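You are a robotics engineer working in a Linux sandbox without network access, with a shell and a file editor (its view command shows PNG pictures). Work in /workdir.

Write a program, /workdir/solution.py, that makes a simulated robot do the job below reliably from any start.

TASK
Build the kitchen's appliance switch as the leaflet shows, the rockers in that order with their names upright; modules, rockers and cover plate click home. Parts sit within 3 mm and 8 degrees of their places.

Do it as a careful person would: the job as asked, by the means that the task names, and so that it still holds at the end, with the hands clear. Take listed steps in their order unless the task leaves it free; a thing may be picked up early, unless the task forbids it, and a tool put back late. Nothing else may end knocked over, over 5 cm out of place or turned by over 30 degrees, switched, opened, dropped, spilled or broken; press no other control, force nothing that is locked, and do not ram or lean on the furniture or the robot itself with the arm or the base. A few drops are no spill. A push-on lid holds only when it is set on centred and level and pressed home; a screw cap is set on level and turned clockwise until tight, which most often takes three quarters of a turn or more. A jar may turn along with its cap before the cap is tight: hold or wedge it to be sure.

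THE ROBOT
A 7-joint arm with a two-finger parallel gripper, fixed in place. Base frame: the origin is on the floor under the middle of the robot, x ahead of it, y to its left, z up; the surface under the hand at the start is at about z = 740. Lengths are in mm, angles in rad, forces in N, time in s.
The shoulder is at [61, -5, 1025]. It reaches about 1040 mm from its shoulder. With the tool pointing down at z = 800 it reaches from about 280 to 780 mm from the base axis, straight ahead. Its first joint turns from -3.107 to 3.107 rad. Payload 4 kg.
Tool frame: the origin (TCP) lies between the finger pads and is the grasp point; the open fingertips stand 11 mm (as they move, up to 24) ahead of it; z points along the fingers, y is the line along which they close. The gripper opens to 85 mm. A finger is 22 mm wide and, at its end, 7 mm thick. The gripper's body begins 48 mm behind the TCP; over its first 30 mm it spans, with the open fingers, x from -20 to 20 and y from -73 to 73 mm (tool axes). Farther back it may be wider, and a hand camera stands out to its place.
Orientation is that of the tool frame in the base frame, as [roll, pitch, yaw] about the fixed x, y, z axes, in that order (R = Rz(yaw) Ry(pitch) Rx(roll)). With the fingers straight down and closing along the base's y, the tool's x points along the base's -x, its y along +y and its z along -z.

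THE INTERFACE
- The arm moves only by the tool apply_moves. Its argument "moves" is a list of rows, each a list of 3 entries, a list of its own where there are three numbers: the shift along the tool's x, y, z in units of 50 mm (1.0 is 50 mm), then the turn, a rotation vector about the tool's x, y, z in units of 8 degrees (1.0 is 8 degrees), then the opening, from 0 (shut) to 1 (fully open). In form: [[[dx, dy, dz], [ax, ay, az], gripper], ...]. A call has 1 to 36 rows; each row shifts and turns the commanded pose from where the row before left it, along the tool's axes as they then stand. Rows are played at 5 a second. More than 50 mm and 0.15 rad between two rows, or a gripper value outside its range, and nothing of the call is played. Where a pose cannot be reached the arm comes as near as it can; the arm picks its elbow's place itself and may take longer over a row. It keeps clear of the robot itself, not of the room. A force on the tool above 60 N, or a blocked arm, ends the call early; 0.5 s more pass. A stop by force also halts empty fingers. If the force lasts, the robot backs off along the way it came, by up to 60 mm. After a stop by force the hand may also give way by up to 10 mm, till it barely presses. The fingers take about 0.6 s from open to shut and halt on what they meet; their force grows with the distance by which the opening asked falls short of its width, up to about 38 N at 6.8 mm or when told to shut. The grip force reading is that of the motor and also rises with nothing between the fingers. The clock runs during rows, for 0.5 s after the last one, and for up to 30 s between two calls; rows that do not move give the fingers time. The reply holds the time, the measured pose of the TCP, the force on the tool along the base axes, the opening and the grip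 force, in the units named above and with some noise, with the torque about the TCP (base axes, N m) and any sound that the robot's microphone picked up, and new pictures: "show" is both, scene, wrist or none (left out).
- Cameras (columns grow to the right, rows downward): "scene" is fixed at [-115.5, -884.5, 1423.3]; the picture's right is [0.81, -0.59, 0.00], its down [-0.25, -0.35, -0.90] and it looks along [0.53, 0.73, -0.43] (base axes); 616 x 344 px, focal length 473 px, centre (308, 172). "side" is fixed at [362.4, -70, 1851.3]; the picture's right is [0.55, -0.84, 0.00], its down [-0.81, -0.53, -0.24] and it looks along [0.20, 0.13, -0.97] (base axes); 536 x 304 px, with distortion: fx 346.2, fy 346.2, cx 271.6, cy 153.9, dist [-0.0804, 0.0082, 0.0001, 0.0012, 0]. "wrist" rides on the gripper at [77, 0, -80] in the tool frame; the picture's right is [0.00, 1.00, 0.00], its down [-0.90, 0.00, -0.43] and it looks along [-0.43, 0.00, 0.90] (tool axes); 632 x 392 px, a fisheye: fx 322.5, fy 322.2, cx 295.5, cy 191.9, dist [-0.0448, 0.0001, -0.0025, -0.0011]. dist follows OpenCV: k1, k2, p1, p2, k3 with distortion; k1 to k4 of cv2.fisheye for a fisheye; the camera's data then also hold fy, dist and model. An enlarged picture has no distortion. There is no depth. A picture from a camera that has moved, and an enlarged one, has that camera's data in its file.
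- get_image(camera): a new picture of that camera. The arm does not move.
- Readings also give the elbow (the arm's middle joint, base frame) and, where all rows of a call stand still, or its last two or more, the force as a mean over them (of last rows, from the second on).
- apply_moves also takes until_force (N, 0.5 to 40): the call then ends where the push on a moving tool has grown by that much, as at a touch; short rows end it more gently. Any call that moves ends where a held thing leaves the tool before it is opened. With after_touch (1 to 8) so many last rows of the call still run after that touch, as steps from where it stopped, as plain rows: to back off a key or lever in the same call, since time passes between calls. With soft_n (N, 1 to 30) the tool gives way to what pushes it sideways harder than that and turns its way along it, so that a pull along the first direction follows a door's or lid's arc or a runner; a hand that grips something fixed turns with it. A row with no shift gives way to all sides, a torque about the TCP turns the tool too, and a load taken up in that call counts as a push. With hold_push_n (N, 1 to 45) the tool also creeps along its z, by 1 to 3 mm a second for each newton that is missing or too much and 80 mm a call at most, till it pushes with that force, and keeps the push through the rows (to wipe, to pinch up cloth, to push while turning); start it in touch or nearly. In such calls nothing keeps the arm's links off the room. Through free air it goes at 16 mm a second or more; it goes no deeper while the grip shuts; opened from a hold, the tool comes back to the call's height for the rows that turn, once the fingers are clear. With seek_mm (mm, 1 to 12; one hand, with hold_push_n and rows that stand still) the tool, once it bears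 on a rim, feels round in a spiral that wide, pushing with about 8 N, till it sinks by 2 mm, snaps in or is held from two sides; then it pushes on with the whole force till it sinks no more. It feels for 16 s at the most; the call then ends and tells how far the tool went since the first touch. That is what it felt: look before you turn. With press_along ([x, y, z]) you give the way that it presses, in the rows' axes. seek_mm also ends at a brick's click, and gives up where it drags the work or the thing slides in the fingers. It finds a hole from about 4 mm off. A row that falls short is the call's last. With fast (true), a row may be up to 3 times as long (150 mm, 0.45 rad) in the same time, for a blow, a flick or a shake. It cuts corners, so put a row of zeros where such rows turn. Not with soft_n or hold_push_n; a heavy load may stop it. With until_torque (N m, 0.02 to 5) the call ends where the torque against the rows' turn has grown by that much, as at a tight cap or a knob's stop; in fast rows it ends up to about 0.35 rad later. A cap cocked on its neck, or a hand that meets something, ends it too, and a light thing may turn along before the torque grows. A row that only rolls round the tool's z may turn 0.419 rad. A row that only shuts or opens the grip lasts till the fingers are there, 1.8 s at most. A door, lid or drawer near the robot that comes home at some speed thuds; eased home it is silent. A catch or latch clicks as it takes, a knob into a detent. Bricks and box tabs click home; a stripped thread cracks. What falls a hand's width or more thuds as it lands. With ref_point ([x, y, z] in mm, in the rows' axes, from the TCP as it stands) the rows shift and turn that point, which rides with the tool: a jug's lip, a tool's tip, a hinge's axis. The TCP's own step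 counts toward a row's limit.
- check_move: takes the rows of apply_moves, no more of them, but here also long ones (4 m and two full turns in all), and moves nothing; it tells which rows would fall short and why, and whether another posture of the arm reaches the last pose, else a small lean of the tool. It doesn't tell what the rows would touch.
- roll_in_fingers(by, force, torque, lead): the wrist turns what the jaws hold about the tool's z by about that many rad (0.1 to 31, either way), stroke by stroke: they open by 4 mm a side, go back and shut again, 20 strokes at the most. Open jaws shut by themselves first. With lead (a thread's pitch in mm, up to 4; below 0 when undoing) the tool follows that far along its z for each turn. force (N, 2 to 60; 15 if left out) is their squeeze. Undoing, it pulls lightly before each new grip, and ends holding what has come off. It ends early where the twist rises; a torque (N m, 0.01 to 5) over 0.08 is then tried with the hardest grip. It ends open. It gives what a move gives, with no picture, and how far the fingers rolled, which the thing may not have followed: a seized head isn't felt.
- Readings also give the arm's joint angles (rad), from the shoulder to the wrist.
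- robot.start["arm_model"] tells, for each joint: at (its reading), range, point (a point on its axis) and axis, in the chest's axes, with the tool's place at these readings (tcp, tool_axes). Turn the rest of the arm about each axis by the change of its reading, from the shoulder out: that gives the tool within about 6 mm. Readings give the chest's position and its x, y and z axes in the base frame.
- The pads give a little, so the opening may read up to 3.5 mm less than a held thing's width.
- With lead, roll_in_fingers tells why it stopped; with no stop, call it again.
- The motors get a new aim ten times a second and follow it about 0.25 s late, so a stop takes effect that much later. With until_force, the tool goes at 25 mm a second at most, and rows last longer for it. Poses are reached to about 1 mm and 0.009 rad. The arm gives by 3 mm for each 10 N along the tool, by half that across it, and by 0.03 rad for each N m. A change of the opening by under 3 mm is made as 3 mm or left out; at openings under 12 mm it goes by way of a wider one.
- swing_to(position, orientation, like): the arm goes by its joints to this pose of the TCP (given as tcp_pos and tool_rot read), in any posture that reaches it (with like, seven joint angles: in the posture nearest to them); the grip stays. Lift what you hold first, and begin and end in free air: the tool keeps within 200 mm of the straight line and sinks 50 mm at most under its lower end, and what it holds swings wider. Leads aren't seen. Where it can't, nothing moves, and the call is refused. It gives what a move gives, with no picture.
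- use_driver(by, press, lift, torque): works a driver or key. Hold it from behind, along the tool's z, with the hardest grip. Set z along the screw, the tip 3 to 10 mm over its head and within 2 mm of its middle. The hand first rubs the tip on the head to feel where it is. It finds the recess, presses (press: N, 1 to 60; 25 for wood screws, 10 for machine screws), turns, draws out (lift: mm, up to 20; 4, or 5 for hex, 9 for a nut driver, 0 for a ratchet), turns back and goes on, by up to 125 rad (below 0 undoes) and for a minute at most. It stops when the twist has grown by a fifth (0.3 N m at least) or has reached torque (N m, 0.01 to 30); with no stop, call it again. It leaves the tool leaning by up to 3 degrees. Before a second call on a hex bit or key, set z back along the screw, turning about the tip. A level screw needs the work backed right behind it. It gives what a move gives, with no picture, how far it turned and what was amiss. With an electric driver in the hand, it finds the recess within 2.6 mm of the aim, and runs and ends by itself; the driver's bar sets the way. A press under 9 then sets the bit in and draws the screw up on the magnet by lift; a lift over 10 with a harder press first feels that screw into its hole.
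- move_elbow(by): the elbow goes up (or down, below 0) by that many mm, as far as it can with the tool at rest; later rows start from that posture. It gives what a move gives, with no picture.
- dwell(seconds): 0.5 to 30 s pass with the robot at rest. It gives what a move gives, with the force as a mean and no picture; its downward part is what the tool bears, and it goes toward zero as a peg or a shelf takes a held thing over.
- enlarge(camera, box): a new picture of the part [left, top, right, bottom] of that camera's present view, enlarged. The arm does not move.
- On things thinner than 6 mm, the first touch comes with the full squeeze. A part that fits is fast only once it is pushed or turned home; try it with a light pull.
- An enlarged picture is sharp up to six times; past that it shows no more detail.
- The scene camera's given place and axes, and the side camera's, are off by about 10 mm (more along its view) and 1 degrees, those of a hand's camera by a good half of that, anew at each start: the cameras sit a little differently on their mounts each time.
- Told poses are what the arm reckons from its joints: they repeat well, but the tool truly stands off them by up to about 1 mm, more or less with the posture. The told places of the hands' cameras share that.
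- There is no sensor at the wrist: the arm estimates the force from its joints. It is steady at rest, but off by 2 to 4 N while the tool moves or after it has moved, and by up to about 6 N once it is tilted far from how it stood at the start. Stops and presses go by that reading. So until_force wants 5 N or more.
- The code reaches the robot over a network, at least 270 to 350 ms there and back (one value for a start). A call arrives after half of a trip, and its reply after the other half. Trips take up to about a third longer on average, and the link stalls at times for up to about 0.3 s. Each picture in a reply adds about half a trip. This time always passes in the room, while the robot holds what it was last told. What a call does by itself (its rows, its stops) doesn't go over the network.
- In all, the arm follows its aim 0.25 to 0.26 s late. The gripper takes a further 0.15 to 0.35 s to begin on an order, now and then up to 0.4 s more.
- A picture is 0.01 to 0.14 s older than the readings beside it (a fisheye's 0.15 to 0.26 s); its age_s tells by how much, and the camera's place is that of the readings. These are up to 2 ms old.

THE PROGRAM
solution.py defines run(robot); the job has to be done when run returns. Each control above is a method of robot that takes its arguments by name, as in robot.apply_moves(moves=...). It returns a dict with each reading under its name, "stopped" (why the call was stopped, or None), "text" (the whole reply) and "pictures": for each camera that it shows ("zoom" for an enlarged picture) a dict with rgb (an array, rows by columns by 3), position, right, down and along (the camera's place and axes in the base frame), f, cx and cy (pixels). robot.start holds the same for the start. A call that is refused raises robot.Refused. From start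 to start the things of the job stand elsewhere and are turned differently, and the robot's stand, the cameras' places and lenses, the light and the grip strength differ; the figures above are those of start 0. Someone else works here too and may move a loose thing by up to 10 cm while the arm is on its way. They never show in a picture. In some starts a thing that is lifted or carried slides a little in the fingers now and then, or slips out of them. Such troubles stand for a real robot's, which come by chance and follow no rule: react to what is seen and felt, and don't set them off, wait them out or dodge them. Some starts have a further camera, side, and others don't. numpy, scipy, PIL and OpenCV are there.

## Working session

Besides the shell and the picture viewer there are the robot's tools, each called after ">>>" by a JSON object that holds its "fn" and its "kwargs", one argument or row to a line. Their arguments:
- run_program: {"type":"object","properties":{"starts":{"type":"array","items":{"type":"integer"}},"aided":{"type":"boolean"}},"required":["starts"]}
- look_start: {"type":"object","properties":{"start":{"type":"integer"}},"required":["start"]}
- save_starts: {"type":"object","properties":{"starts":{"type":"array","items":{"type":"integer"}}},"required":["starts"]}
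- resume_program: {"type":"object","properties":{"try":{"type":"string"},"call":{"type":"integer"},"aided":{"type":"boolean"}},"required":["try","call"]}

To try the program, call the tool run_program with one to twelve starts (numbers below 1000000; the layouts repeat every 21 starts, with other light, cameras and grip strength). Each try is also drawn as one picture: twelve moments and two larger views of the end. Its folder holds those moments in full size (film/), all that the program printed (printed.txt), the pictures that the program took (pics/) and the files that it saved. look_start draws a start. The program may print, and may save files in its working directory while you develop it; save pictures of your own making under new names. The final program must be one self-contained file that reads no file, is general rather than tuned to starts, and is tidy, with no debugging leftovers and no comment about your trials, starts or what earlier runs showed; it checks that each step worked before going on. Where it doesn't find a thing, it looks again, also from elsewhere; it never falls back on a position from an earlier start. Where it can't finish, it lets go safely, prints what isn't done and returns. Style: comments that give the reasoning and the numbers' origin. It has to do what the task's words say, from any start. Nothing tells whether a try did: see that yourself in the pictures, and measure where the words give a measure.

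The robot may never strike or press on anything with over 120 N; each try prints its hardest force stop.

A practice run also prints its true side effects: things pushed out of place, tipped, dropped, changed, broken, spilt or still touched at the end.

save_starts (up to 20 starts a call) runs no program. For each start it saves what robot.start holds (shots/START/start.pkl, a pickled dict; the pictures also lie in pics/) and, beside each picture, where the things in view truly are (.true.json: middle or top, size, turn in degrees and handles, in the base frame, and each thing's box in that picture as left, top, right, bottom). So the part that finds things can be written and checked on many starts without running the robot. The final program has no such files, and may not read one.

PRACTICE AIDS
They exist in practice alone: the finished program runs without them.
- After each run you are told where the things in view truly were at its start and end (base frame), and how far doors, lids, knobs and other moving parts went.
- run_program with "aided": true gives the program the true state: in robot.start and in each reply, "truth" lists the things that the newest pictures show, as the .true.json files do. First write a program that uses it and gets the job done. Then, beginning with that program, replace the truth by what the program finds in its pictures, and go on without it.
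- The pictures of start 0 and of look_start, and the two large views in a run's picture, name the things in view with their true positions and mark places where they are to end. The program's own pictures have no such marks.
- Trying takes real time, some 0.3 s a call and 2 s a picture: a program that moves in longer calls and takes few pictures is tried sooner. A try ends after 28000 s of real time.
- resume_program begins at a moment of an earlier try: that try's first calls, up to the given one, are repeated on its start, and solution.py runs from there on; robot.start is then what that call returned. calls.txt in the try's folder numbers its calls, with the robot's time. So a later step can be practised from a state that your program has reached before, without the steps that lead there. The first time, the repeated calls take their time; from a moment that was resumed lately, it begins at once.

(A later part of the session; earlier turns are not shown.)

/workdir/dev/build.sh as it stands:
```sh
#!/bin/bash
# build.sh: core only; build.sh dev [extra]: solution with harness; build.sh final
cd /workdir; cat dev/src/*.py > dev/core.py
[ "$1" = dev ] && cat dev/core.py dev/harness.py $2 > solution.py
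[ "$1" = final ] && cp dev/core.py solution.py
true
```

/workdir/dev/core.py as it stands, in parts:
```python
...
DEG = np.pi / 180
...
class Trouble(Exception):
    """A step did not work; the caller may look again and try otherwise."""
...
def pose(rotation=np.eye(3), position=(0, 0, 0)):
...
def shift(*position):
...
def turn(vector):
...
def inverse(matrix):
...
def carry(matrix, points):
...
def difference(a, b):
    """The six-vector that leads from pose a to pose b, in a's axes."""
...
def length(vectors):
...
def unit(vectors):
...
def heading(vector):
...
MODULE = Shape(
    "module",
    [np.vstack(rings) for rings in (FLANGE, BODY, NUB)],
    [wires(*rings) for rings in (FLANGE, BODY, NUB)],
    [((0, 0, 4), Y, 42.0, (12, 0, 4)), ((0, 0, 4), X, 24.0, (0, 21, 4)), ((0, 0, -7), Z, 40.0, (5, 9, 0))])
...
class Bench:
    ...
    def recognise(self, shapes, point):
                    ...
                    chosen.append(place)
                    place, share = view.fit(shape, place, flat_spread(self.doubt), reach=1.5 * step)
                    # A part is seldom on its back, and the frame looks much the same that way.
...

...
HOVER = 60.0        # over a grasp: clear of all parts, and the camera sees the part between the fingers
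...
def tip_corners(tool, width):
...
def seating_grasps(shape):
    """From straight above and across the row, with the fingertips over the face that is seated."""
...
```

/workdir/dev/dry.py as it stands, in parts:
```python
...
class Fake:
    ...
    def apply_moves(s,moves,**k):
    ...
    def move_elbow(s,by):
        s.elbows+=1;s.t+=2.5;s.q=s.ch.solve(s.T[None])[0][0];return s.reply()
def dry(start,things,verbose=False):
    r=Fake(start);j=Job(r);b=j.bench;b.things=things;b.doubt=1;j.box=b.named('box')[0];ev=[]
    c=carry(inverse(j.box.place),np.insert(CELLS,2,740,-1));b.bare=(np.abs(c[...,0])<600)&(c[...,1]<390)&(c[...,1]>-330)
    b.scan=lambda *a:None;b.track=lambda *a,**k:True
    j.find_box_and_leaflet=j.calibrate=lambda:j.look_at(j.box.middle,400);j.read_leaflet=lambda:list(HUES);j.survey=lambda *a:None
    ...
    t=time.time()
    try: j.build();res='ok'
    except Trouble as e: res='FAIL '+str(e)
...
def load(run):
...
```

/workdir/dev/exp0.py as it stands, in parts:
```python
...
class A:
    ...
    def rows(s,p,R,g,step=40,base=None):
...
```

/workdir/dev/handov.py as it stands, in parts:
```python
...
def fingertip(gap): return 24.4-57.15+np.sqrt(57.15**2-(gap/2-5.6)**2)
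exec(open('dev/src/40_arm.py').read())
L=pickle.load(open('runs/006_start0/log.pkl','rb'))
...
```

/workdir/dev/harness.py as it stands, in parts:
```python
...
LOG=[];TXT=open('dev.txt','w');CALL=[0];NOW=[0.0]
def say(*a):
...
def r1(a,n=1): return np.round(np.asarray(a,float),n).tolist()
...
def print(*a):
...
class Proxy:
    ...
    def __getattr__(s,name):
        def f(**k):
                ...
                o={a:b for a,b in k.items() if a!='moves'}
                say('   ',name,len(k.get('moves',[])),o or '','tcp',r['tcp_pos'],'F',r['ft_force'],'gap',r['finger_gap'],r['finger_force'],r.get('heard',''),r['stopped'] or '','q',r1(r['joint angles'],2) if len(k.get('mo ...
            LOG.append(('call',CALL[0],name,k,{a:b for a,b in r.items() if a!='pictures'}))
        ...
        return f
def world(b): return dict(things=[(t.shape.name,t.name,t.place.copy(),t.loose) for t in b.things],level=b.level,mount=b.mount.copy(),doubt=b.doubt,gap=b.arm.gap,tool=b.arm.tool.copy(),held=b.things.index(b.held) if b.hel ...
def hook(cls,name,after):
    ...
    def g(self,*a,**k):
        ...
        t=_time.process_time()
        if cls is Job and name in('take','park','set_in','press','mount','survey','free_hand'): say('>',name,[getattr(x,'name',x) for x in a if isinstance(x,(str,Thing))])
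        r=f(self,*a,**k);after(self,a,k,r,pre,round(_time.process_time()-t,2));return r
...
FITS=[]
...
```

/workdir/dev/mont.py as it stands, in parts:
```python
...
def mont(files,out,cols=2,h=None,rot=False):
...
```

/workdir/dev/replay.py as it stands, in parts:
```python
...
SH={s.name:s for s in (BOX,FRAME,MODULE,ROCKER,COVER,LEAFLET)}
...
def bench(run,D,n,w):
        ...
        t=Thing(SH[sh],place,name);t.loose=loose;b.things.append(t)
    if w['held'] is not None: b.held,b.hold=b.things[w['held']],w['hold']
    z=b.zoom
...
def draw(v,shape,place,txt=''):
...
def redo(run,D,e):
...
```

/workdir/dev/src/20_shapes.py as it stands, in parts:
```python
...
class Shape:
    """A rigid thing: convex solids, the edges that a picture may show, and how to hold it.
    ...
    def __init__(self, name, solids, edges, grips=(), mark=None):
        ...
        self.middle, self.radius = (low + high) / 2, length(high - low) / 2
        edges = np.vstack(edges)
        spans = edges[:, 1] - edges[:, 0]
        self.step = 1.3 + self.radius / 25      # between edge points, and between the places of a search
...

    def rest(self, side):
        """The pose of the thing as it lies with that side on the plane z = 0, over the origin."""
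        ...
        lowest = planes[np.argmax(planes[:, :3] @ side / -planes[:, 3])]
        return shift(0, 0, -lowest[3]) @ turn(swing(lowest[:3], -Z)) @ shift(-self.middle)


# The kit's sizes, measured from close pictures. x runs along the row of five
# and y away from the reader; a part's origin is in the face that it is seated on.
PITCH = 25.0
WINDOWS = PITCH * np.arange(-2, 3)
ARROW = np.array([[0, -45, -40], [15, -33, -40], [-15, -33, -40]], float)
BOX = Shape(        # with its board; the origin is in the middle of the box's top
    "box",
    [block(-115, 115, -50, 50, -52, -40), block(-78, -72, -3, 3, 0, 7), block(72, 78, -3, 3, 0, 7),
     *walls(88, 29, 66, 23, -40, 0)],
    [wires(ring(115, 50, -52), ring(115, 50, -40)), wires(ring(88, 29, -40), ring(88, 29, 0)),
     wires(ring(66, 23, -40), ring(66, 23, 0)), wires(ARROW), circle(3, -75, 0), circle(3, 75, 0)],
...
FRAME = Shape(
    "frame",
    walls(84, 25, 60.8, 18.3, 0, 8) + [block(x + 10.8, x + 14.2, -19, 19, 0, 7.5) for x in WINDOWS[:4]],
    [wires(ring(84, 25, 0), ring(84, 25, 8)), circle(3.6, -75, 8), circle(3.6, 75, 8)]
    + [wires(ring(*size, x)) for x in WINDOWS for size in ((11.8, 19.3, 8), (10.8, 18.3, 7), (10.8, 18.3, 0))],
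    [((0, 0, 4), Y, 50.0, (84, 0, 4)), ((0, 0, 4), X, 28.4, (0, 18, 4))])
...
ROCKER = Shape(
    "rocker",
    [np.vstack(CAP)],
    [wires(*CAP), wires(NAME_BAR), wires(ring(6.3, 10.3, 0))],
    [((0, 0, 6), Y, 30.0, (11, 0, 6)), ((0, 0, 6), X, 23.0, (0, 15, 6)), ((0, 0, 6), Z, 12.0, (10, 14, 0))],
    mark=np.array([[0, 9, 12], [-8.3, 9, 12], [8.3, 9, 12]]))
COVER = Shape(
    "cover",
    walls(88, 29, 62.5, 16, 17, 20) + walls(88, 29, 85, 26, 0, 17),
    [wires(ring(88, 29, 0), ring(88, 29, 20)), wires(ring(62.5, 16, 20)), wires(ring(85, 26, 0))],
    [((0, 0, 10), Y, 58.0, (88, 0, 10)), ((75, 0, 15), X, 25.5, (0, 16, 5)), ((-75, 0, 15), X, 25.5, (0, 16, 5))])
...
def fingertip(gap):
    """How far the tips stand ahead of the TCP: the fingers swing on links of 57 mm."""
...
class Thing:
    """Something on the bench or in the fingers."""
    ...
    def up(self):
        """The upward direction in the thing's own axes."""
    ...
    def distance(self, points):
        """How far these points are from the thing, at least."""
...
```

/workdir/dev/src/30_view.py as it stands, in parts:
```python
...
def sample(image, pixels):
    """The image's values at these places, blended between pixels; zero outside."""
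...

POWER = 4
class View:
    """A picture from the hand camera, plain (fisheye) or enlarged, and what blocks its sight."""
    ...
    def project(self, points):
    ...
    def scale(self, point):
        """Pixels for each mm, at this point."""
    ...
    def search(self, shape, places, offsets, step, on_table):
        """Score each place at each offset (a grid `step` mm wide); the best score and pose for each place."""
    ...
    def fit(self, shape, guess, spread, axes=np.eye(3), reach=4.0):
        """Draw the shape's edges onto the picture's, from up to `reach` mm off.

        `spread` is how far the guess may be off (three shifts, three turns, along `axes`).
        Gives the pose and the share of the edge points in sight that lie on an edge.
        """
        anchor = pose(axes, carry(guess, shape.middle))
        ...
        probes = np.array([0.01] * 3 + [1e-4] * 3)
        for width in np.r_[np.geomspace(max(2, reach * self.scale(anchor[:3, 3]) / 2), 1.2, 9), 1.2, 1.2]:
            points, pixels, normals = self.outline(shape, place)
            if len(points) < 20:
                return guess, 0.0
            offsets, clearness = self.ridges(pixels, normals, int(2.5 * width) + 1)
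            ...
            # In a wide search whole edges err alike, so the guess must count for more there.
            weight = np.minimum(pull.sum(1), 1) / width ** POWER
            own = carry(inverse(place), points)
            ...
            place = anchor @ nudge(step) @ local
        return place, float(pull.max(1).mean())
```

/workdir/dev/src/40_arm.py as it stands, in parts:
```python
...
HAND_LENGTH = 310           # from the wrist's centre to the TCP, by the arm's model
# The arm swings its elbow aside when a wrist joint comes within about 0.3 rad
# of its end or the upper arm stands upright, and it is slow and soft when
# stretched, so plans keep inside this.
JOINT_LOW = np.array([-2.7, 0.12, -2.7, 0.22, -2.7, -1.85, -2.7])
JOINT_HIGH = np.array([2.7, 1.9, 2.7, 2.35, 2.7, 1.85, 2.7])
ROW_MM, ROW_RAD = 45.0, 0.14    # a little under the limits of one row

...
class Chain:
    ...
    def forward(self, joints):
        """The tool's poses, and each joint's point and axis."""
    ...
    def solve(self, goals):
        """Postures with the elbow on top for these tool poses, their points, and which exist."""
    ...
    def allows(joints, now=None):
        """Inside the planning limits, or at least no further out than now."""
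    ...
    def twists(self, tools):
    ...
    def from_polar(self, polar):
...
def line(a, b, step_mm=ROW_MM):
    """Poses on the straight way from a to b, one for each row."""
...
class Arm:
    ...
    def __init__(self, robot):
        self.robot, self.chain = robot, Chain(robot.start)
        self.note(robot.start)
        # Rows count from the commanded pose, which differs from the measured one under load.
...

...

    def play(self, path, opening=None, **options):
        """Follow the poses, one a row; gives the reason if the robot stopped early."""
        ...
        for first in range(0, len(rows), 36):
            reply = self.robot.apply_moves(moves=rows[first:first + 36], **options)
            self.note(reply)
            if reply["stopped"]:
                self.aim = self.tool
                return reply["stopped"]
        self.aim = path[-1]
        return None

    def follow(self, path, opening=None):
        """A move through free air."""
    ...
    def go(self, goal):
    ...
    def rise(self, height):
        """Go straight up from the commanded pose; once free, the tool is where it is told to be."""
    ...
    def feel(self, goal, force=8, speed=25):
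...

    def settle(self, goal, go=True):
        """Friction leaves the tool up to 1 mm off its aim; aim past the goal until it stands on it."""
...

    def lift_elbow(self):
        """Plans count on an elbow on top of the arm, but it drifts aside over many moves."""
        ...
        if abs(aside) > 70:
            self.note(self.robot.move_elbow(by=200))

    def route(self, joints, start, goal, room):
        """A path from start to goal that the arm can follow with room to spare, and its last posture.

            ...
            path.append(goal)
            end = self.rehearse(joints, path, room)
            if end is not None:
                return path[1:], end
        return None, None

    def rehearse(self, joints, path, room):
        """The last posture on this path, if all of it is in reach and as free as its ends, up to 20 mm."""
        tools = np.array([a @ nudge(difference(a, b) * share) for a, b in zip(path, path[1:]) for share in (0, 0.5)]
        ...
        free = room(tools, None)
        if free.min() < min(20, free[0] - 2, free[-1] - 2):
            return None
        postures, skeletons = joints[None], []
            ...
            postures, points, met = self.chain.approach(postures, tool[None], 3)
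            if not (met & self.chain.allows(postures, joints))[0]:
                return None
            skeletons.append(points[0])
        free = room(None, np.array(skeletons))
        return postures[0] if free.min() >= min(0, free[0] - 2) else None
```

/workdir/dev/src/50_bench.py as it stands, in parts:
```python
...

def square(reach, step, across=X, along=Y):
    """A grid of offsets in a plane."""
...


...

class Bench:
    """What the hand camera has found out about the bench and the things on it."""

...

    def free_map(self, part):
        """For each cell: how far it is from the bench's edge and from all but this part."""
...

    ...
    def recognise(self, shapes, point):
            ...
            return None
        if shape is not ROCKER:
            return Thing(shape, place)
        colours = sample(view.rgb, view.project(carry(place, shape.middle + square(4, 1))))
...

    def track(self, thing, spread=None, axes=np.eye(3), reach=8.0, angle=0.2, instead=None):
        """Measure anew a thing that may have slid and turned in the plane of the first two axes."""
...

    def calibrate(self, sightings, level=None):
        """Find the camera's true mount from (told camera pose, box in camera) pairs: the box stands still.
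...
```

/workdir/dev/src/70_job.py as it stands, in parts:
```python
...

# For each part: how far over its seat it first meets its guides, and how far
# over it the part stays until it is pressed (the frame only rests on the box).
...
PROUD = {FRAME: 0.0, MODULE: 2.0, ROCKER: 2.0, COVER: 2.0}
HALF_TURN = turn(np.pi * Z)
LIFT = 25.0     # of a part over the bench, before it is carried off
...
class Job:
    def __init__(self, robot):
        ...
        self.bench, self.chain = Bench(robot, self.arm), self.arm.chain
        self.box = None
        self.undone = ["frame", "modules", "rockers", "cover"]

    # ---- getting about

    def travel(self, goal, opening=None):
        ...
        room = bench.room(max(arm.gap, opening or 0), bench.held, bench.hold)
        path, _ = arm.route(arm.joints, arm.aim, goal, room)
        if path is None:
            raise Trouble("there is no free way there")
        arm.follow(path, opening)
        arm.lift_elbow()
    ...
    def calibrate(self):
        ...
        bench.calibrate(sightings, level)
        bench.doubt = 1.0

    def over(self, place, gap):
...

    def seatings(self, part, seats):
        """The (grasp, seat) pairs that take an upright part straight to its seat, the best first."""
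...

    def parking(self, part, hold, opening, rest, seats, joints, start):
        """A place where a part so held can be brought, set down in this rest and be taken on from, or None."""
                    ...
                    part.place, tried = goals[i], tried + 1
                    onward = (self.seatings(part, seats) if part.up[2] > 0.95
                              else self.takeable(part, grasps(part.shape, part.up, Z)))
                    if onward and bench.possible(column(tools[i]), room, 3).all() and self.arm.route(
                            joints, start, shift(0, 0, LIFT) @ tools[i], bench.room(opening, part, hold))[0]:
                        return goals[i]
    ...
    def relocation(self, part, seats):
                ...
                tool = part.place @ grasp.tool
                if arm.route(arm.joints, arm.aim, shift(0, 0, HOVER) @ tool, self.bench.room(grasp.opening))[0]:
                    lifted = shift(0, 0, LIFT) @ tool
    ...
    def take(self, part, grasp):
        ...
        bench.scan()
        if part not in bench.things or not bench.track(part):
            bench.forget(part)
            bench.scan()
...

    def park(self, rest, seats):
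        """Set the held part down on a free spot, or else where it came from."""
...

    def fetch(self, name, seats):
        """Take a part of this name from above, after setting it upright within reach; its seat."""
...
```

```bash
cd /workdir; python3 - <<'E'
def sub(f,a,b,n=1):
    s=open(f).read();assert s.count(a)>=1,(f,a);open(f,'w').write(s.replace(a,b) if n==0 else s.replace(a,b,n))
f='dev/src/50_bench.py'
s=open(f).read()
a=s.index('    def track');b=s.index('    def calibrate')
s=s[:a]+'''    def close_view(self, thing, margin, instead=None):
        corners = carry(thing.place, thing.shape.corners)
        return self.zoom(corners + unit(corners - thing.middle) * margin, instead or thing)

    def track(self, thing, spread=None, axes=np.eye(3), reach=8.0, angle=0.2, instead=None):
        """Measure anew a thing that may have slid and turned in the plane of the first two axes."""
        shape, spread = thing.shape, spread or flat_spread(self.doubt)
        view = self.close_view(thing, reach + 2, instead)

        def turned(place, by):
            middle = carry(place, shape.middle)
            return shift(middle) @ turn(by * axes[:, 2]) @ shift(-middle) @ place

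        step = min(shape.step, reach / 2)
        angles = np.linspace(-angle, angle, 2 * int(angle * shape.radius / step / 1.5) + 3)
        found = view.search(shape, [turned(thing.place, a) for a in angles],
                            square(reach, step, axes[:, 0], axes[:, 1]), step, False)
        fits = [view.fit(shape, guess, spread, axes, R1 * step)
                for guess in [thing.place] + [place for _, place in found[:N1]]]
        # Close parallel edges can trap a fit at a wrong distance and tilt, so shake it along those.
        away = axes[:, :2] @ (unit(thing.middle - view.eye) @ axes[:, :2])
        for _ in range(ROUNDS):
            place, share = max(fits, key=lambda fit: fit[1])
            fits += [view.fit(shape, shift(depth * away) @ turned(place, tilt / shape.radius), spread, axes, R2 * step)
                     for depth, tilt in itertools.product((-D2, 0, D2), (-T2, 0, T2)) if depth or tilt]
            if max(fit[1] for fit in fits) < share + 0.01:
                break
        place, share = max(fits, key=lambda fit: fit[1])
        if share < 0.45:        # a right fit has about 0.7 of its points on edges, a wrong one 0.25
            return None
        thing.place = place
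        return view

'''+s[b:]
s=s.replace("class Bench:","R1,N1,ROUNDS,R2,D2,T2=1.5,4,3,.5,2.5,2.2\nclass Bench:")
open(f,'w').write(s)
E
dev/build.sh; export OMP_NUM_THREADS=1 OPENBLAS_NUM_THREADS=1; python3 dev/t_track2.py POWER=2 & python3 dev/t_track2.py POWER=4; wait;  python3 dev/t_track2.py POWER=3 R1=1 N1=6 & python3 dev/t_track2.py POWER=2 R1=1 N1=6 R2=.8; wait
```

```text
['POWER=2'] 91 median 0.04 >1: 6 0:143h:6.7 0:173h:4.5 0:219h:2.3 0:234h:1.5 1:306h:2.9 1.06
['POWER=4'] 91 median 0.06 >1: 5 0:170h:10.7 0:219h:2.3 0:234h:1.5 1:351h:3.6 1.07
['POWER=3', 'R1=1', 'N1=6'] 91 median 0.06 >1: 5 0:170h:10.7 0:219h:2.2 0:234h:1.5 1.13
['POWER=2', 'R1=1', 'N1=6', 'R2=.8'] 91 median 0.07 >1: 7 0:170h:10.7 0:219h:2.5 0:234h:1.6 1:133h:2.3 1.19
```

```bash
cd /workdir; python3 - <<'E'
import sys;sys.path.insert(0,'dev')
from replay import *
ims=[];ims2=[]
for r,n in(('010_start0',170),('010_start0',219),('010_start0',234),('010_start1',351)):
    run='runs/'+r;D=pickle.load(open(run+'/log.pkl','rb'));T=pickle.load(open(f'dev/tracks_{r}.pkl','rb'))
    e=[e for e in D['log'] if e[0]=='track' and e[1]==n][0];b,t=redo(run,D,e);g=e[2]['guess'];To=e[2]['tool'];mid=carry(g,MODULE.middle)
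    f=lambda p:np.round(np.r_[(carry(p,MODULE.middle)-mid)@To[:3,:3],Rotation.from_matrix(p[:3,:3]@g[:3,:3].T).as_rotvec()@To[:3,1]/DEG],1).tolist()
    print(n,f(t.place),round(b.last.fit(MODULE,t.place,[.01]*3+[1e-4]*3,reach=.1)[1],2),'dense',f(T[n][0]),round(T[n][1],2))
    ims.append(draw(b.last,MODULE,t.place,f'{n} got'));ims2.append(draw(b.last,MODULE,T[n][0],'dense'))
mont(ims+ims2,'dev/a.png',4,460)
E
```

```text
170 [-1.5, 0.1, 7.4, 11.4] 0.65 dense [-0.3, -0.1, 1.0, -0.1] 0.67
219 [-7.4, -1.2, 6.7, 7.1] 0.75 dense [-7.2, -0.3, 6.2, 6.8] 0.78
234 [-0.5, 0.1, -0.6, 1.4] 0.65 dense [-0.3, 0.1, -1.5, -0.6] 0.65
351 [0.2, 0.1, 2.1, 2.3] 0.69 dense [0.1, 0.6, 0.3, -1.4] 0.7
```

View /workdir/dev/a.png

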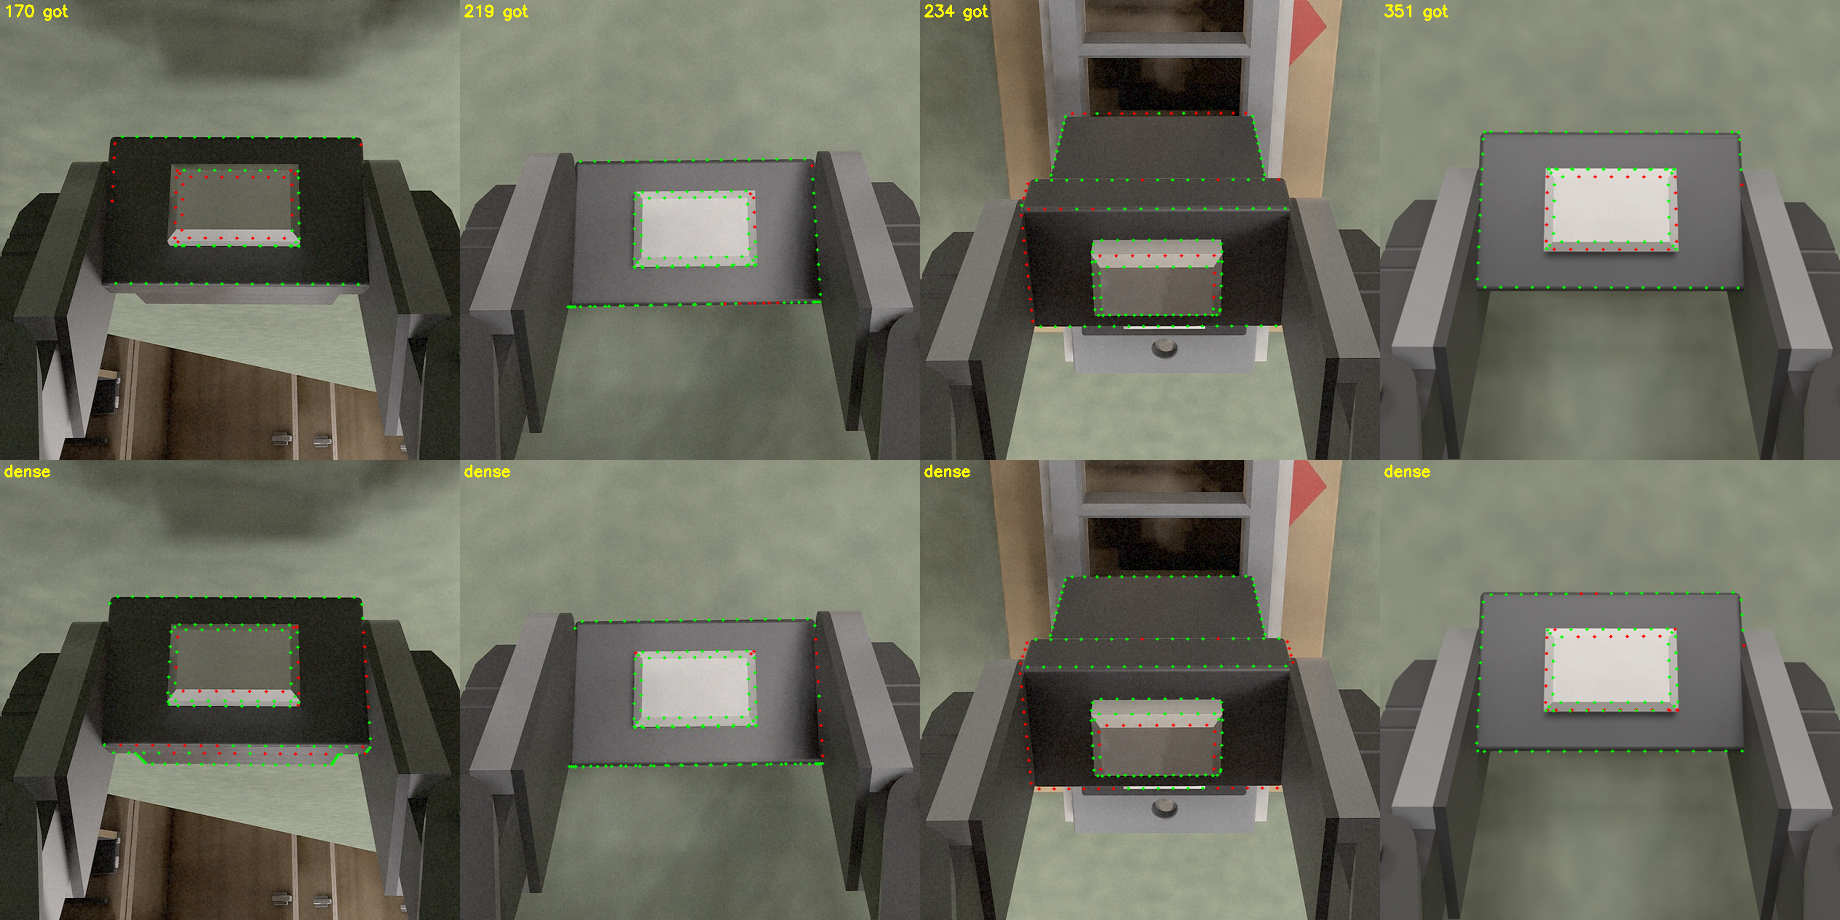

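```bash
cd /workdir; python3 - <<'E'
def sub(f,a,b,n=1):
    s=open(f).read();assert s.count(a)>=1,(f,a);open(f,'w').write(s.replace(a,b) if n==0 else s.replace(a,b,n))
f='dev/src/30_view.py'
sub(f,"""        Gives the pose and the share of the edge points in sight that lie on an edge.
""","""        Gives the pose, the share of the edge points in sight that lie on an edge, and their number.
""")
sub(f,"""        for width in np.r_[np.geomspace(max(2, reach * self.scale(anchor[:3, 3]) / 2), 1.2, 9), 1.2, 1.2]:
""","""        # Edges are found to a pixel or so, and the parts' own are rounded by a few tenths of a mm.
        widest, finest = np.maximum([2, 1.2], np.array([reach / 2, FINE]) * self.scale(anchor[:3, 3]))
        for width in np.r_[np.geomspace(max(widest, finest), finest, 8), finest, finest]:
""")
sub(f,"return guess, 0.0","return guess, 0.0, 0")
sub(f,"/ width ** POWER","/ width ** 2 * (finest / width) ** (POWER - 2)")
sub(f,"return place, float(pull.max(1).mean())","return place, float(pull.max(1).mean()), len(points)")
sub(f,"POWER = 4","POWER, FINE = 3, .25")
f='dev/src/50_bench.py'
sub(f,"place, share = view.fit(","place, share, _ = view.fit(",0)
sub(f,"""        # Close parallel edges can trap""","""
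        def merit(fit):
            # A point on an edge speaks for a pose and one without against it; a far pose needs more proof.
            place, share, count = fit
            moved = length(carry(place, shape.corners) - carry(thing.place, shape.corners)).mean()
            return (share - 0.4) * count - PEN * moved

        # Close parallel edges can trap""")
sub(f,"""            place, share = max(fits, key=lambda fit: fit[1])
            fits += [view.fit(shape, shift(depth * away) @ turned(place, tilt""","""            best = max(fits, key=merit)
            fits += [view.fit(shape, shift(depth * away) @ turned(best[0], tilt""")
sub(f,"if max(fit[1] for fit in fits) < share + 0.01:","if max(map(merit, fits)) < merit(best) + 1:")
sub(f,"place, share = max(fits, key=lambda fit: fit[1])","place, share, _ = max(fits, key=merit)")
sub(f,"R1,N1,","PEN=.7\nR1,N1,")
E
cat > dev/t_track3.py <<'E'
import sys,time;sys.path.insert(0,'dev')
from replay import *
import core
for a in sys.argv[1:]: exec(a,core.__dict__)
O={};t0=time.time();n=0;S=[];F=[];f0=View.fit
def fit(s,*a,**k): F.append(f0(s,*a,**k));return F[-1]
View.fit=fit
for r in('010_start0','010_start1'):
    run='runs/'+r;D=pickle.load(open(run+'/log.pkl','rb'));was=None
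    for e in D['log']:
        if e[0]=='track' and e[2]['index'][0]==e[2]['held']:
            if was is None: was=inverse(e[2]['tool'])@e[2]['guess']
            e[2]['hold']=was
            To=e[2]['tool'];g=e[2]['guess']=To@was;F.clear()
            b,t=redo(run,D,e);n+=1;p=t.place;mid=carry(g,t.shape.middle);S+=[f[1] for f in F if f[0] is p]
            O.setdefault(t.shape.name,{})[f'{r[-1]}:{e[1]}']=np.r_[(carry(p,t.shape.middle)-mid)@To[:3,:3],Rotation.from_matrix(p[:3,:3]@g[:3,:3].T).as_rotvec()@To[:3,1]/DEG]
        elif e[0]=='track' and e[2]['held'] is None: was=None
print(sys.argv[1:],round((time.time()-t0)/n,2),'share',np.percentile(S,[0,50]).round(2))
for k in('module','rocker'):
    V=np.array(list(O[k].values()));print(' ',k,len(V),'med',np.median(V,0).round(1),'mad',(1.48*np.median(np.abs(V-np.median(V,0)),0)).round(2),[(a,v.round().astype(int).tolist()) for a,v in O[k].items() if length(v*[1,1,1,.6])>3.2])
E
dev/build.sh; export OMP_NUM_THREADS=1 OPENBLAS_NUM_THREADS=1; python3 dev/t_track3.py FINE=.1 & python3 dev/t_track3.py FINE=.25; wait;  python3 dev/t_track3.py FINE=.4 & python3 dev/t_track3.py FINE=.25 ROUNDS=0; wait;
```

```text
['FINE=.1'] 1.09 share [0.6  0.73]
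  module 45 med [-0.3 -0.  -0.2  0.2] mad [1.   0.38 1.01 0.99] [('0:100', [-2, 0, 7, 13]), ('0:173', [-2, 0, 4, 3]), ('0:219', [-10, -1, 7, 7]), ('0:331', [2, 0, 1, 4]), ('1:306', [-1, 0, -1, -10]), ('1:348', [3, 1, 3, 10]), ('1:351', [1, 0, 0, -9])]
  rocker 8 med [ 0.1  0.  -0.7  0.2] mad [0.76 0.21 0.25 0.1 ] []
['FINE=.25'] 1.1 share [0.71 0.83]
  module 45 med [-0.3  0.  -0.2  0.2] mad [0.86 0.35 1.12 0.8 ] [('0:100', [-4, 0, 5, 2]), ('0:173', [-1, 0, 4, 5]), ('0:219', [-10, -1, 8, 7]), ('0:331', [2, 0, 1, 4]), ('1:348', [3, 1, 3, 9]), ('1:351', [1, 0, 0, -9])]
  rocker 8 med [ 0.2  0.  -0.8  0.2] mad [0.77 0.35 0.32 0.14] []
['FINE=.25', 'ROUNDS=0'] 0.46 share [0.7  0.82]
  module 45 med [-0.2  0.  -0.2  0. ] mad [0.89 0.34 1.17 0.77] [('0:100', [-4, 0, 5, 2]), ('0:173', [-1, 0, 4, 5]), ('0:219', [-10, 0, 8, 7])]
  rocker 8 med [ 0.2  0.  -0.8  0.2] mad [0.74 0.35 0.29 0.18] []
['FINE=.4'] 1.1 share [0.77 0.88]
  module 45 med [-0.3  0.  -0.1  0.1] mad [0.88 0.33 1.22 0.72] [('0:100', [-4, 0, 6, 2]), ('0:173', [-1, 0, 4, 5]), ('0:219', [-11, 0, 8, 7])]
  rocker 8 med [ 0.2  0.  -0.8  0.4] mad [0.74 0.47 0.42 0.31] []
```

```bash
cd /workdir; python3 - <<'E'
def sub(f,a,b,n=1):
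    s=open(f).read();assert s.count(a)>=1,(f,a);open(f,'w').write(s.replace(a,b) if n==0 else s.replace(a,b,n))
def cut(f,a,b,new):
    s=open(f).read();i=s.index(a);j=s.index(b,i) if b else len(s);open(f,'w').write(s[:i]+new+s[j:])
f='dev/src/20_shapes.py'
sub(f,"""        edges = np.vstack(edges)
        spans""","""        self.edges = edges = np.vstack(edges)
        spans""")
sub(f,"""@ shift(-self.middle)
""","""@ shift(-self.middle)

    def joined(self, part, offset):
        \"\"\"This shape with a part mounted on it.\"\"\"
        return Shape(self.name, self.solids + [carry(offset, corners) for corners in part.solids],
                     [self.edges, carry(offset, part.edges)])
""")
f='dev/src/30_view.py'
sub(f,"POWER, FINE = 3, .25\n","")
sub(f,"FINE]","0.25]")
sub(f,"/ width ** 2 * (finest / width) ** (POWER - 2)","* finest / width ** 3")
f='dev/src/40_arm.py'
cut(f,"# The arm swings its elbow","ROW_MM, ROW_RAD","""# The arm swings its elbow aside when a wrist joint comes within about 0.3 rad
# of its end or the upper arm stands upright, it is slow and soft when stretched,
# and a wrist that straightens may flip over; so plans keep inside this.
JOINT_LOW = np.array([-2.7, 0.12, -2.7, 0.22, -1.9, 0.2, -2.7])
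JOINT_HIGH = np.array([2.7, 1.9, 2.7, 2.35, 1.9, 1.85, 2.7])
""")
cut(f,"        self.note(robot.start)","    def play","""        self.snapped = False
        self.note(robot.start)
        # Rows count from the commanded pose, which differs from the measured one under load.
        self.aim, self.opening = self.tool, 85.0

    def note(self, reply):
        self.tool = pose(Rotation.from_euler("xyz", reply["tool_rot"]).as_matrix(), reply["tcp_pos"])
        self.joints, self.gap = np.array(reply["joint angles"]), reply["finger_gap"]
        self.push = reply["ft_force"][2]
        self.snapped |= "snap" in str(reply.get("heard"))

    def order(self, control, **arguments):
        try:
            reply = control(**arguments)
        except self.robot.Refused as refusal:
            raise Trouble(f"the robot refused a move ({refusal})") from None
        self.note(reply)
        return reply["stopped"]

""")
sub(f,"""            reply = self.robot.apply_moves(moves=rows[first:first + 36], **options)
            self.note(reply)
            if reply["stopped"]:
                self.aim = self.tool
                return reply["stopped"]
""","""            stopped = self.order(self.robot.apply_moves, moves=rows[first:first + 36], **options)
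            if stopped:
                self.aim = self.tool
                return stopped
""")
cut(f,"    def settle","    def lift_elbow","")
sub(f,"""            self.note(self.robot.move_elbow(by=200))
""","""            self.order(self.robot.move_elbow, by=200)

    def unwind(self, height):
        \"\"\"From a posture that no path leads out of: go up to this height, and by the joints to a plain one.\"\"\"
        self.rise(max(0, height - self.aim[2, 3]))
        plain = self.chain.from_polar([520, heading(self.tool[:3, 3] - self.chain.hub), height, 0, 0, 0])
        self.order(self.robot.swing_to, position=plain[0, :3, 3].tolist(), like=self.chain.solve(plain)[0][0].tolist(),
                   orientation=Rotation.from_matrix(plain[0, :3, :3]).as_euler("xyz").tolist())
        self.aim = self.tool
""")
f='dev/src/50_bench.py'
sub(f,"PEN=.7\nR1,N1,ROUNDS,R2,D2,T2=1.5,4,3,.5,2.5,2.2\n","")
cut(f,"        if shape is not ROCKER:\n            return Thing","    def calibrate",'''        return Thing(shape, place, label(view, shape, place))

    def close_view(self, thing, margin, instead=None):
        corners = carry(thing.place, thing.shape.corners)
        return self.zoom(corners + unit(corners - thing.middle) * margin, instead or thing)

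    def track(self, thing, spread=None, axes=np.eye(3), reach=8.0, angle=0.2, instead=None):
        """Measure anew a thing that may have slid and turned in the plane of the first two axes.

        Gives the view that showed it, or None.
        """
        shape, middle = thing.shape, thing.middle
        view = self.close_view(thing, reach + 2, instead)
        step = min(shape.step, reach / 2)
        angles = np.linspace(-angle, angle, 2 * int(angle * shape.radius / step / 1.5) + 3)
        places = [shift(middle) @ turn(axes[:, 2] * a) @ shift(-middle) @ thing.place for a in angles]
        found = view.search(shape, places, square(reach, step, axes[:, 0], axes[:, 1]), step, False)
        fits = [view.fit(shape, guess, spread or flat_spread(self.doubt), axes, 1.5 * step)
                for guess in [thing.place] + [place for _, place in found[:4]]]
        # A point on an edge speaks for a pose and one off all edges against it; a far pose needs more proof.
        merits = [(share - 0.4) * count - 0.7 * apart(shape, place, thing.place) for place, share, count in fits]
        place, share, _ = fits[np.argmax(merits)]
        if share < 0.55:        # a right fit has 0.7 or more of its points on edges, a wrong one about 0.35
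            return None
        thing.place = place
        return view

''')
sub(f,"def square(","""def label(view, shape, place):
    \"\"\"The name of a part that this view shows: rockers are told apart by their colour.\"\"\"
    if shape is not ROCKER:
        return shape.name
    colours = sample(view.rgb, view.project(carry(place, shape.middle + square(4, 1))))
    return list(HUES)[colour_gaps(np.median(colours, 0)).argmin()] + " rocker"


def apart(shape, a, b):
    \"\"\"How far the shape's corners are from each other in two poses, on average.\"\"\"
    return length(carry(a, shape.corners) - carry(b, shape.corners)).mean()


def square(""")

f='dev/src/70_job.py'
cut(f,"# For each part: how far","HALF_TURN","""# How far over its seat a part first meets its guides, and how far over it the
# part may stay until it is pressed (1.3 mm, and as much again for the measuring).
ENTRY = {FRAME: 7.5, MODULE: 27.0, ROCKER: 5.0, COVER: 11.0}
PROUD = 2.8
MODULE_SEAT, ROCKER_SEAT = 8.5, 16.5        # over the box's top
""")
cut(f,"        self.box = None\n","    # ---- getting about","""        self.box = None         # with all that is mounted on it
        self.anchor = None      # the box's pose as calibrated; it is screwed to the bench
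        self.seats = {}         # for a part's name, the poses on the box that it may end in
        self.grasp = self.origin = None     # how the held part was taken, and where it lay

""")
cut(f,"        path, _ = arm.route(arm.joints, arm.aim, goal, room)\n        if path is None:\n            raise","        arm.follow(path, opening)","""        path = arm.route(arm.joints, arm.aim, goal, room)
        if path is None:
            raise Trouble("there is no free way there")
""")
sub(f,"""        bench.doubt = 1.0
""","""        bench.doubt, self.anchor = 1.0, self.box.place
""")
cut(f,"    def seatings","    def parking",'''    def seatings(self, part):
        """The (grasp, seat) pairs that take an upright part straight to a seat, the best first."""
        if part.up[2] < 0.95:
            return []
        pairs = list(itertools.product(self.takeable(part, seating_grasps(part.shape)), self.seats[part.name]))
        if not pairs:
            return []
        picks = self.chain.twists(np.array([part.place @ grasp.tool for grasp, _ in pairs]))
        hovers = np.array([self.anchor @ shift(0, 0, self.headroom(part, seat)) @ seat @ grasp.tool
                           for grasp, seat in pairs])
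        good = self.bench.possible(hovers, self.bench.room(pairs[0][0].opening, part))
        turns = np.abs(self.chain.twists(hovers) - picks) + np.abs(picks - self.arm.joints[6])
        return [pairs[i] for i in np.argsort([grasp.cost for grasp, _ in pairs] + 0.1 * turns) if good[i]]

    def headroom(self, part, seat):
        """How far over its seat a part is clear of all that is built so far."""
        return self.box.shape.corners[:, 2].max() - carry(seat, part.shape.corners)[:, 2].min() + 12

''')
s=open(f).read()
s=s.replace("rest, seats, ","rest, ").replace("(part, seats)","(part)").replace("(self, part, seats)","(self, part)").replace("park(self, rest, seats)","park(self, rest)")
s=s.replace("bench.room(opening, part, hold))[0]","bench.room(opening, part, hold))").replace("self.bench.room(grasp.opening))[0]","self.bench.room(grasp.opening))")
open(f,'w').write(s)
sub(f,"""        if part not in bench.things or not bench.track(part):
""","""        view = bench.track(part) if part in bench.things else None
        if not view or label(view, part.shape, part.place) != part.name or view.marked(part.shape, part.place) < 0:
""")
cut(f,"    def fetch",None,'''    def fetch(self, name):
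        """Take a part of this name from above, after setting it upright within reach; gives its seat."""
        for _ in range(6):
            if not self.loose(name):
                self.survey(lambda: self.loose(name), self.arm.tool[:3, 3])
            parts = sorted(self.loose(name), key=lambda part: length(part.middle - self.box.middle) - 999 * part.up[2])
            if not parts:
                raise Trouble(f"no {name} can be found")
            # If none can be taken, another part that lies close to one is put aside.
            others = [other for part in parts for other in self.bench.things
                      if other.loose and other.name != name and other.distance(part.middle[None])[0] < part.shape.radius + 60]
            for part in parts + others:
                pairs = self.seatings(part) if part.name == name else []
                if pairs:
                    self.take(part, pairs[0][0])
                    return pairs[0][1]
                plan = self.relocation(part)
                if plan:
                    self.take(part, plan[0])
                    self.park(plan[1])
                    break
            else:
                for part in parts:
                    self.bench.forget(part)
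                raise Trouble(f"no {name} can be reached")
        raise Trouble(f"the {name} will not stand where it can be taken")

    def locate_box(self):
        """The arm stands up to 1 mm off its told pose; seen from here, the box seems to have moved by that."""
        self.box.place = self.anchor
        view = self.bench.close_view(self.box, 2)
        place, share, _ = view.fit(self.box.shape, self.anchor, [1, 1, 0.5, 0.003, 0.003, 0.005], reach=2.5)
        if share > 0.5 and apart(BOX, place, self.anchor) < 3:
            self.box.place = place

    def set_in(self, seat):
        """Lower the held part onto its seat and let go."""
        arm, bench = self.arm, self.bench
        part = bench.held
        headroom, entry = self.headroom(part, seat), ENTRY[part.shape]

        def tool(height):
            return shift(0, 0, height) @ self.box.place @ seat @ inverse(bench.hold)

        self.travel(tool(headroom))
        for _ in range(3):
            # Part and box are measured from one pose, so the errors of arm and camera cancel.
            if not self.regard():
                raise Trouble(f"the {part.name} cannot be made out in the fingers")
            if tip_corners(inverse(bench.hold), arm.gap)[:, 2].min() < -0.5 or bench.hold[2, 2] > -0.95:
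                raise Trouble(f"the {part.name} has slid too far in the fingers")
            self.locate_box()
            arm.go(tool(headroom - 2))
            if not arm.feel(tool(entry + 6)):
                # Friction keeps the tool about 1 mm off its aim, the same way all through a descent.
                error = np.r_[(arm.aim - arm.tool)[:2, 3], 0]
                arm.play(line(arm.aim, shift(error) @ tool(entry + 3), 3)
                         + line(shift(error) @ tool(entry + 3), shift(error) @ tool(-3), 3), until_force=8)
            height = arm.tool[2, 3] - tool(0)[2, 3]
            if arm.gap > EMPTY and (arm.snapped or height < PROUD):
                return self.let_go(22)
            arm.rise(headroom - height)
        raise Trouble(f"the {part.name} does not go in")

    def press(self, part, seat):
        """Press the part with the fingertips, harder step by step, until it snaps."""
        arm = self.arm
        # On the cover the tips bear on the two rails beside its window.
        gap = 42 if part.shape is COVER else 0
        top = seat @ shift(0, 0, part.shape.corners[:, 2].max())
        tool = self.over(self.box.place @ top, gap)
        arm.follow(line(arm.aim, shift(0, 0, 10) @ tool), gap)
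        arm.feel(shift(0, 0, -4) @ tool, 6, 10)

        def proud():
            return carry(arm.tool, fingertip(arm.gap) * Z)[2] - (self.anchor @ top)[2, 3]

        # Higher than this it is caught on something, and force would not help.
        if proud() < PROUD + 1:
            for force in (18, 27, 36, 45):
                if not arm.snapped:
                    arm.play([arm.aim] * 8, hold_push_n=force)
            if not arm.snapped:
                # The reading may be 4 N too high; the arm gives by 3 mm for each further 10 N.
                arm.play([shift(0, 0, -3) @ arm.aim] * 3)
        home = arm.snapped or abs(proud()) < 0.6
        arm.rise(70)
        if not home:
            raise Trouble(f"the {part.name} did not click home")

    def inspect(self, part):
        """The frame gives no click, so see that it lies flat on its pins."""
        self.arm.rise(35)
        self.locate_box()
        seat = part.place
        if not self.bench.track(part, flat_spread(3, 0.03), reach=5, angle=0.05) or apart(part.shape, part.place, seat) > 2:
            raise Trouble(f"the {part.name} does not lie on its pins")

    def mount(self, name):
        """Bring a part of this name to its seat; whatever goes wrong on the way, look and begin again."""
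        for _ in range(8):
            try:
                seat = self.fetch(name)
                part, self.arm.snapped = self.bench.held, False
                self.set_in(seat)
                part.place = self.box.place @ seat
                if part.shape is FRAME:
                    self.inspect(part)
                elif not self.arm.snapped:
                    self.press(part, seat)
                self.bench.forget(part)
                self.box.shape = self.box.shape.joined(part.shape, seat)
                return
            except Trouble as trouble:
                print(f"Trying again: {trouble}.")
                self.recover()
        raise Trouble(f"the {name} could not be mounted")

    def recover(self):
        """Get the fingers empty and the arm into a posture from which it can go on."""
        arm, bench = self.arm, self.bench
        arm.rise(30)
        if bench.held and arm.gap < EMPTY:
            bench.forget(bench.held)
            bench.held = bench.hold = None
        elif bench.held:
            try:
                self.park(max(bench.held.shape.rests, key=lambda rest: rest[2, :3] @ bench.held.up))
            except Trouble:
                self.put_down()
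        if not self.chain.allows(arm.joints):
            arm.unwind(bench.level + 380)

    def put_down(self):
        """The last resort: lower what is held until it bears on something, and let go."""
        arm = self.arm
        if self.bench.held:
            arm.feel(shift(0, 0, self.bench.level - arm.aim[2, 3]) @ arm.aim)
            self.bench.forget(self.bench.held)
            self.let_go(HOVER)

    def check(self, order):
        """Look at the finished switch; the names of the parts that are not as they should be."""
        if not self.look_at(self.box.middle, 250):
            return []
        self.locate_box()
        view, wrong = self.bench.close_view(self.box, 2), []
        for name, shape in [(f"{colour} rocker", ROCKER) for colour in order] + [("cover", COVER)]:
            seat = self.box.place @ self.seats[name][0]
            place = view.fit(shape, seat, flat_spread(1), reach=2)[0]
            if label(view, shape, place) != name or view.marked(shape, place) < 0 or apart(shape, place, seat) > 3:
                wrong.append(name)
        return wrong

    def build(self, undone):
        """Do the leaflet's steps in their order, and strike each from the list as it is done."""
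        self.find_box_and_leaflet()
        self.calibrate()
        order = self.read_leaflet()
        self.seats = {"frame": [np.eye(4), HALF_TURN], "cover": [np.eye(4), HALF_TURN],
                      "module": [shift(0, 0, MODULE_SEAT)],
                      **{f"{colour} rocker": [shift(x, 0, ROCKER_SEAT)] for x, colour in zip(WINDOWS, order)}}
        self.survey(lambda: sum(thing.loose for thing in self.bench.things) >= 12)
        self.mount("frame")
        undone.remove("frame")
        for x in WINDOWS:
            self.seats["module"] = [shift(x, 0, MODULE_SEAT) @ side for side in (np.eye(4), HALF_TURN)]
            self.mount("module")
        undone.remove("modules")
        for colour in order:
            self.mount(f"{colour} rocker")
        undone.remove("rockers")
        self.mount("cover")
        undone[:] = self.check(order)


def run(robot):
    job, undone = Job(robot), ["frame", "modules", "rockers", "cover"]
    try:
        job.build(undone)
    except Trouble as trouble:
        print(f"Giving up: {trouble}.")
        job.put_down()
    print(f"Not done: {', '.join(undone)}." if undone else "The switch is built.")
''')
f='dev/src/40_arm.py'
sub(f,"with room to spare, and its last posture.","with room to spare, or None.")
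sub(f,"""            end = self.rehearse(joints, path, room)
            if end is not None:
                return path[1:], end
        return None, None
""","""            if self.rehearse(joints, path, room):
                return path[1:]
        return None
""")
sub(f,"The last posture on this path, if all of it is in reach and as free as its ends, up to 20 mm.","Whether all of this path is in reach and as free as its ends, up to 20 mm.")
sub(f,"""free[-1] - 2):
            return None""","""free[-1] - 2):
            return False""")
sub(f,"""joints))[0]:
                return None""","""joints))[0]:
                return False""")
sub(f,"return postures[0] if free.min() >= min(0, free[0] - 2) else None","return free.min() >= min(0, free[0] - 2)")

f='dev/harness.py'
sub(f,"'survey','free_hand'","'survey','recover','put_down'",0)
sub(f,"things=[(t.shape.name,t.name,t.place.copy(),t.loose) for t in b.things],","things=[(t.shape.name,t.name,t.place.copy(),t.loose) for t in b.things],built=list(BUILT),")
sub(f,"def world(b)","""BUILT=[];_joined=Shape.joined
def joined(s,part,offset): BUILT.append((part.name,offset));return _joined(s,part,offset)
Shape.joined=joined
def world(b)""")
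sub(f,"JOB=[]","""hook(Job,'locate_box',lambda j,a,k,r,pre,t:(say('locate',r1(difference(j.anchor,FITS[-1][0])*[1,1,1,1e3,1e3,1e3]),round(FITS[-1][1],2),FITS[-1][2],t),LOG.append(('locate',CALL[0],world(j.bench),j.anchor)),FITS.clear()))
JOB=[]""")
sub(f,"""r['stopped'] or '',""","""r['stopped'] or '',""")
f='dev/replay.py'
sub(f,"    if w['held'] is not None","""    for sh,off in w.get('built',[]): b.things[0].shape=b.things[0].shape.joined(SH[sh],off)
    if w['held'] is not None""")
f='dev/dry.py'
sub(f,"b.track=lambda *a,**k:True","b.track=lambda t,*a,**k:V(t);j.anchor=j.box.place;j.locate_box=lambda:None;j.check=lambda o:[];core.label=lambda v,*a:v.t.name")
sub(f,"def dry(","""    Refused=KeyError
    def swing_to(s,position,orientation,like): s.q=np.array(like);s.T=s.ch.forward(s.q[None])[0][0];s.elbows+=100;return s.reply()
class V:
    def __init__(s,t): s.t=t
    def marked(s,*a): return 1
def dry(""")
sub(f,"j.build()","j.build(['frame','modules','rockers','cover'])")
E
dev/build.sh; export OMP_NUM_THREADS=1 OPENBLAS_NUM_THREADS=1; (python3 dev/dry.py 007_start0 007_start1 009_start{2,3,4,5} & python3 dev/dry.py 009_start{6,7,8,9,10,11}; wait) 2>&1 | sed 's/mod@/m/g' | cut -c1-320
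```

```text
0 ok sim 554 cpu 12 elbow 14 m723:20 m519:45 m671:45 m519:35 m903:45s36y m519:45 m868:35z m519:35 yel@742:20
6 FAIL the blue rocker could not be mounted sim 505 cpu 15 elbow 114 m723:20 m519:35 m702:45 m519:35 m685:35 m975:55s27z m519:35 gre@725:20 !Trying again: no blue rocker can be reached. !Trying again: no blue rocker can be found.
7 ok sim 547 cpu 10 elbow 13 m670:45 m484:35 m736:20 m539:35 m879:35z m560:45 m524:35 ora@727:20
1 ok sim 618 cpu 14 elbow 16 fra@756:20x m553:45 m546:45 m422:35 m506:35 m494:45 yel@730:20 blu@738:20 cov@826:20x
2 ok sim 526 cpu 10 elbow 10 m782:20z m599:35 m648:35 m735:20z m635:45 m843:35 m556:45 m626:45 cov@826:20
8 ok sim 540 cpu 12 elbow 12 m713:20 m484:45 m560:45 m553:45 m698:45 m556:35 cov@722:20
3 ok sim 561 cpu 12 elbow 14 m467:35 m735:20 m475:35 m502:45 m519:45 m846:35z m487:35 red@749:20
9 ok sim 537 cpu 11 elbow 13 m669:45 m465:35 m346:45 m746:20 m528:45 m882:35z m560:45 blu@664:0x
10 ok sim 499 cpu 9 elbow 11 m717:45 m576:45 m539:45 m680:45 m819:35 cov@820:35
4 ok sim 552 cpu 12 elbow 14 m502:35 m538:35 m759:45 m519:45 m663:45 gre@747:20 blu@856:35x
5 ok sim 481 cpu 9 elbow 11 m399:45 m519:45 m582:45 m733:20 m519:45 m841:45
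11 ok sim 563 cpu 13 elbow 15 m519:35 m427:45 m581:45 m784:20z m594:35 m889:35z m497:35 blu@773:20
```

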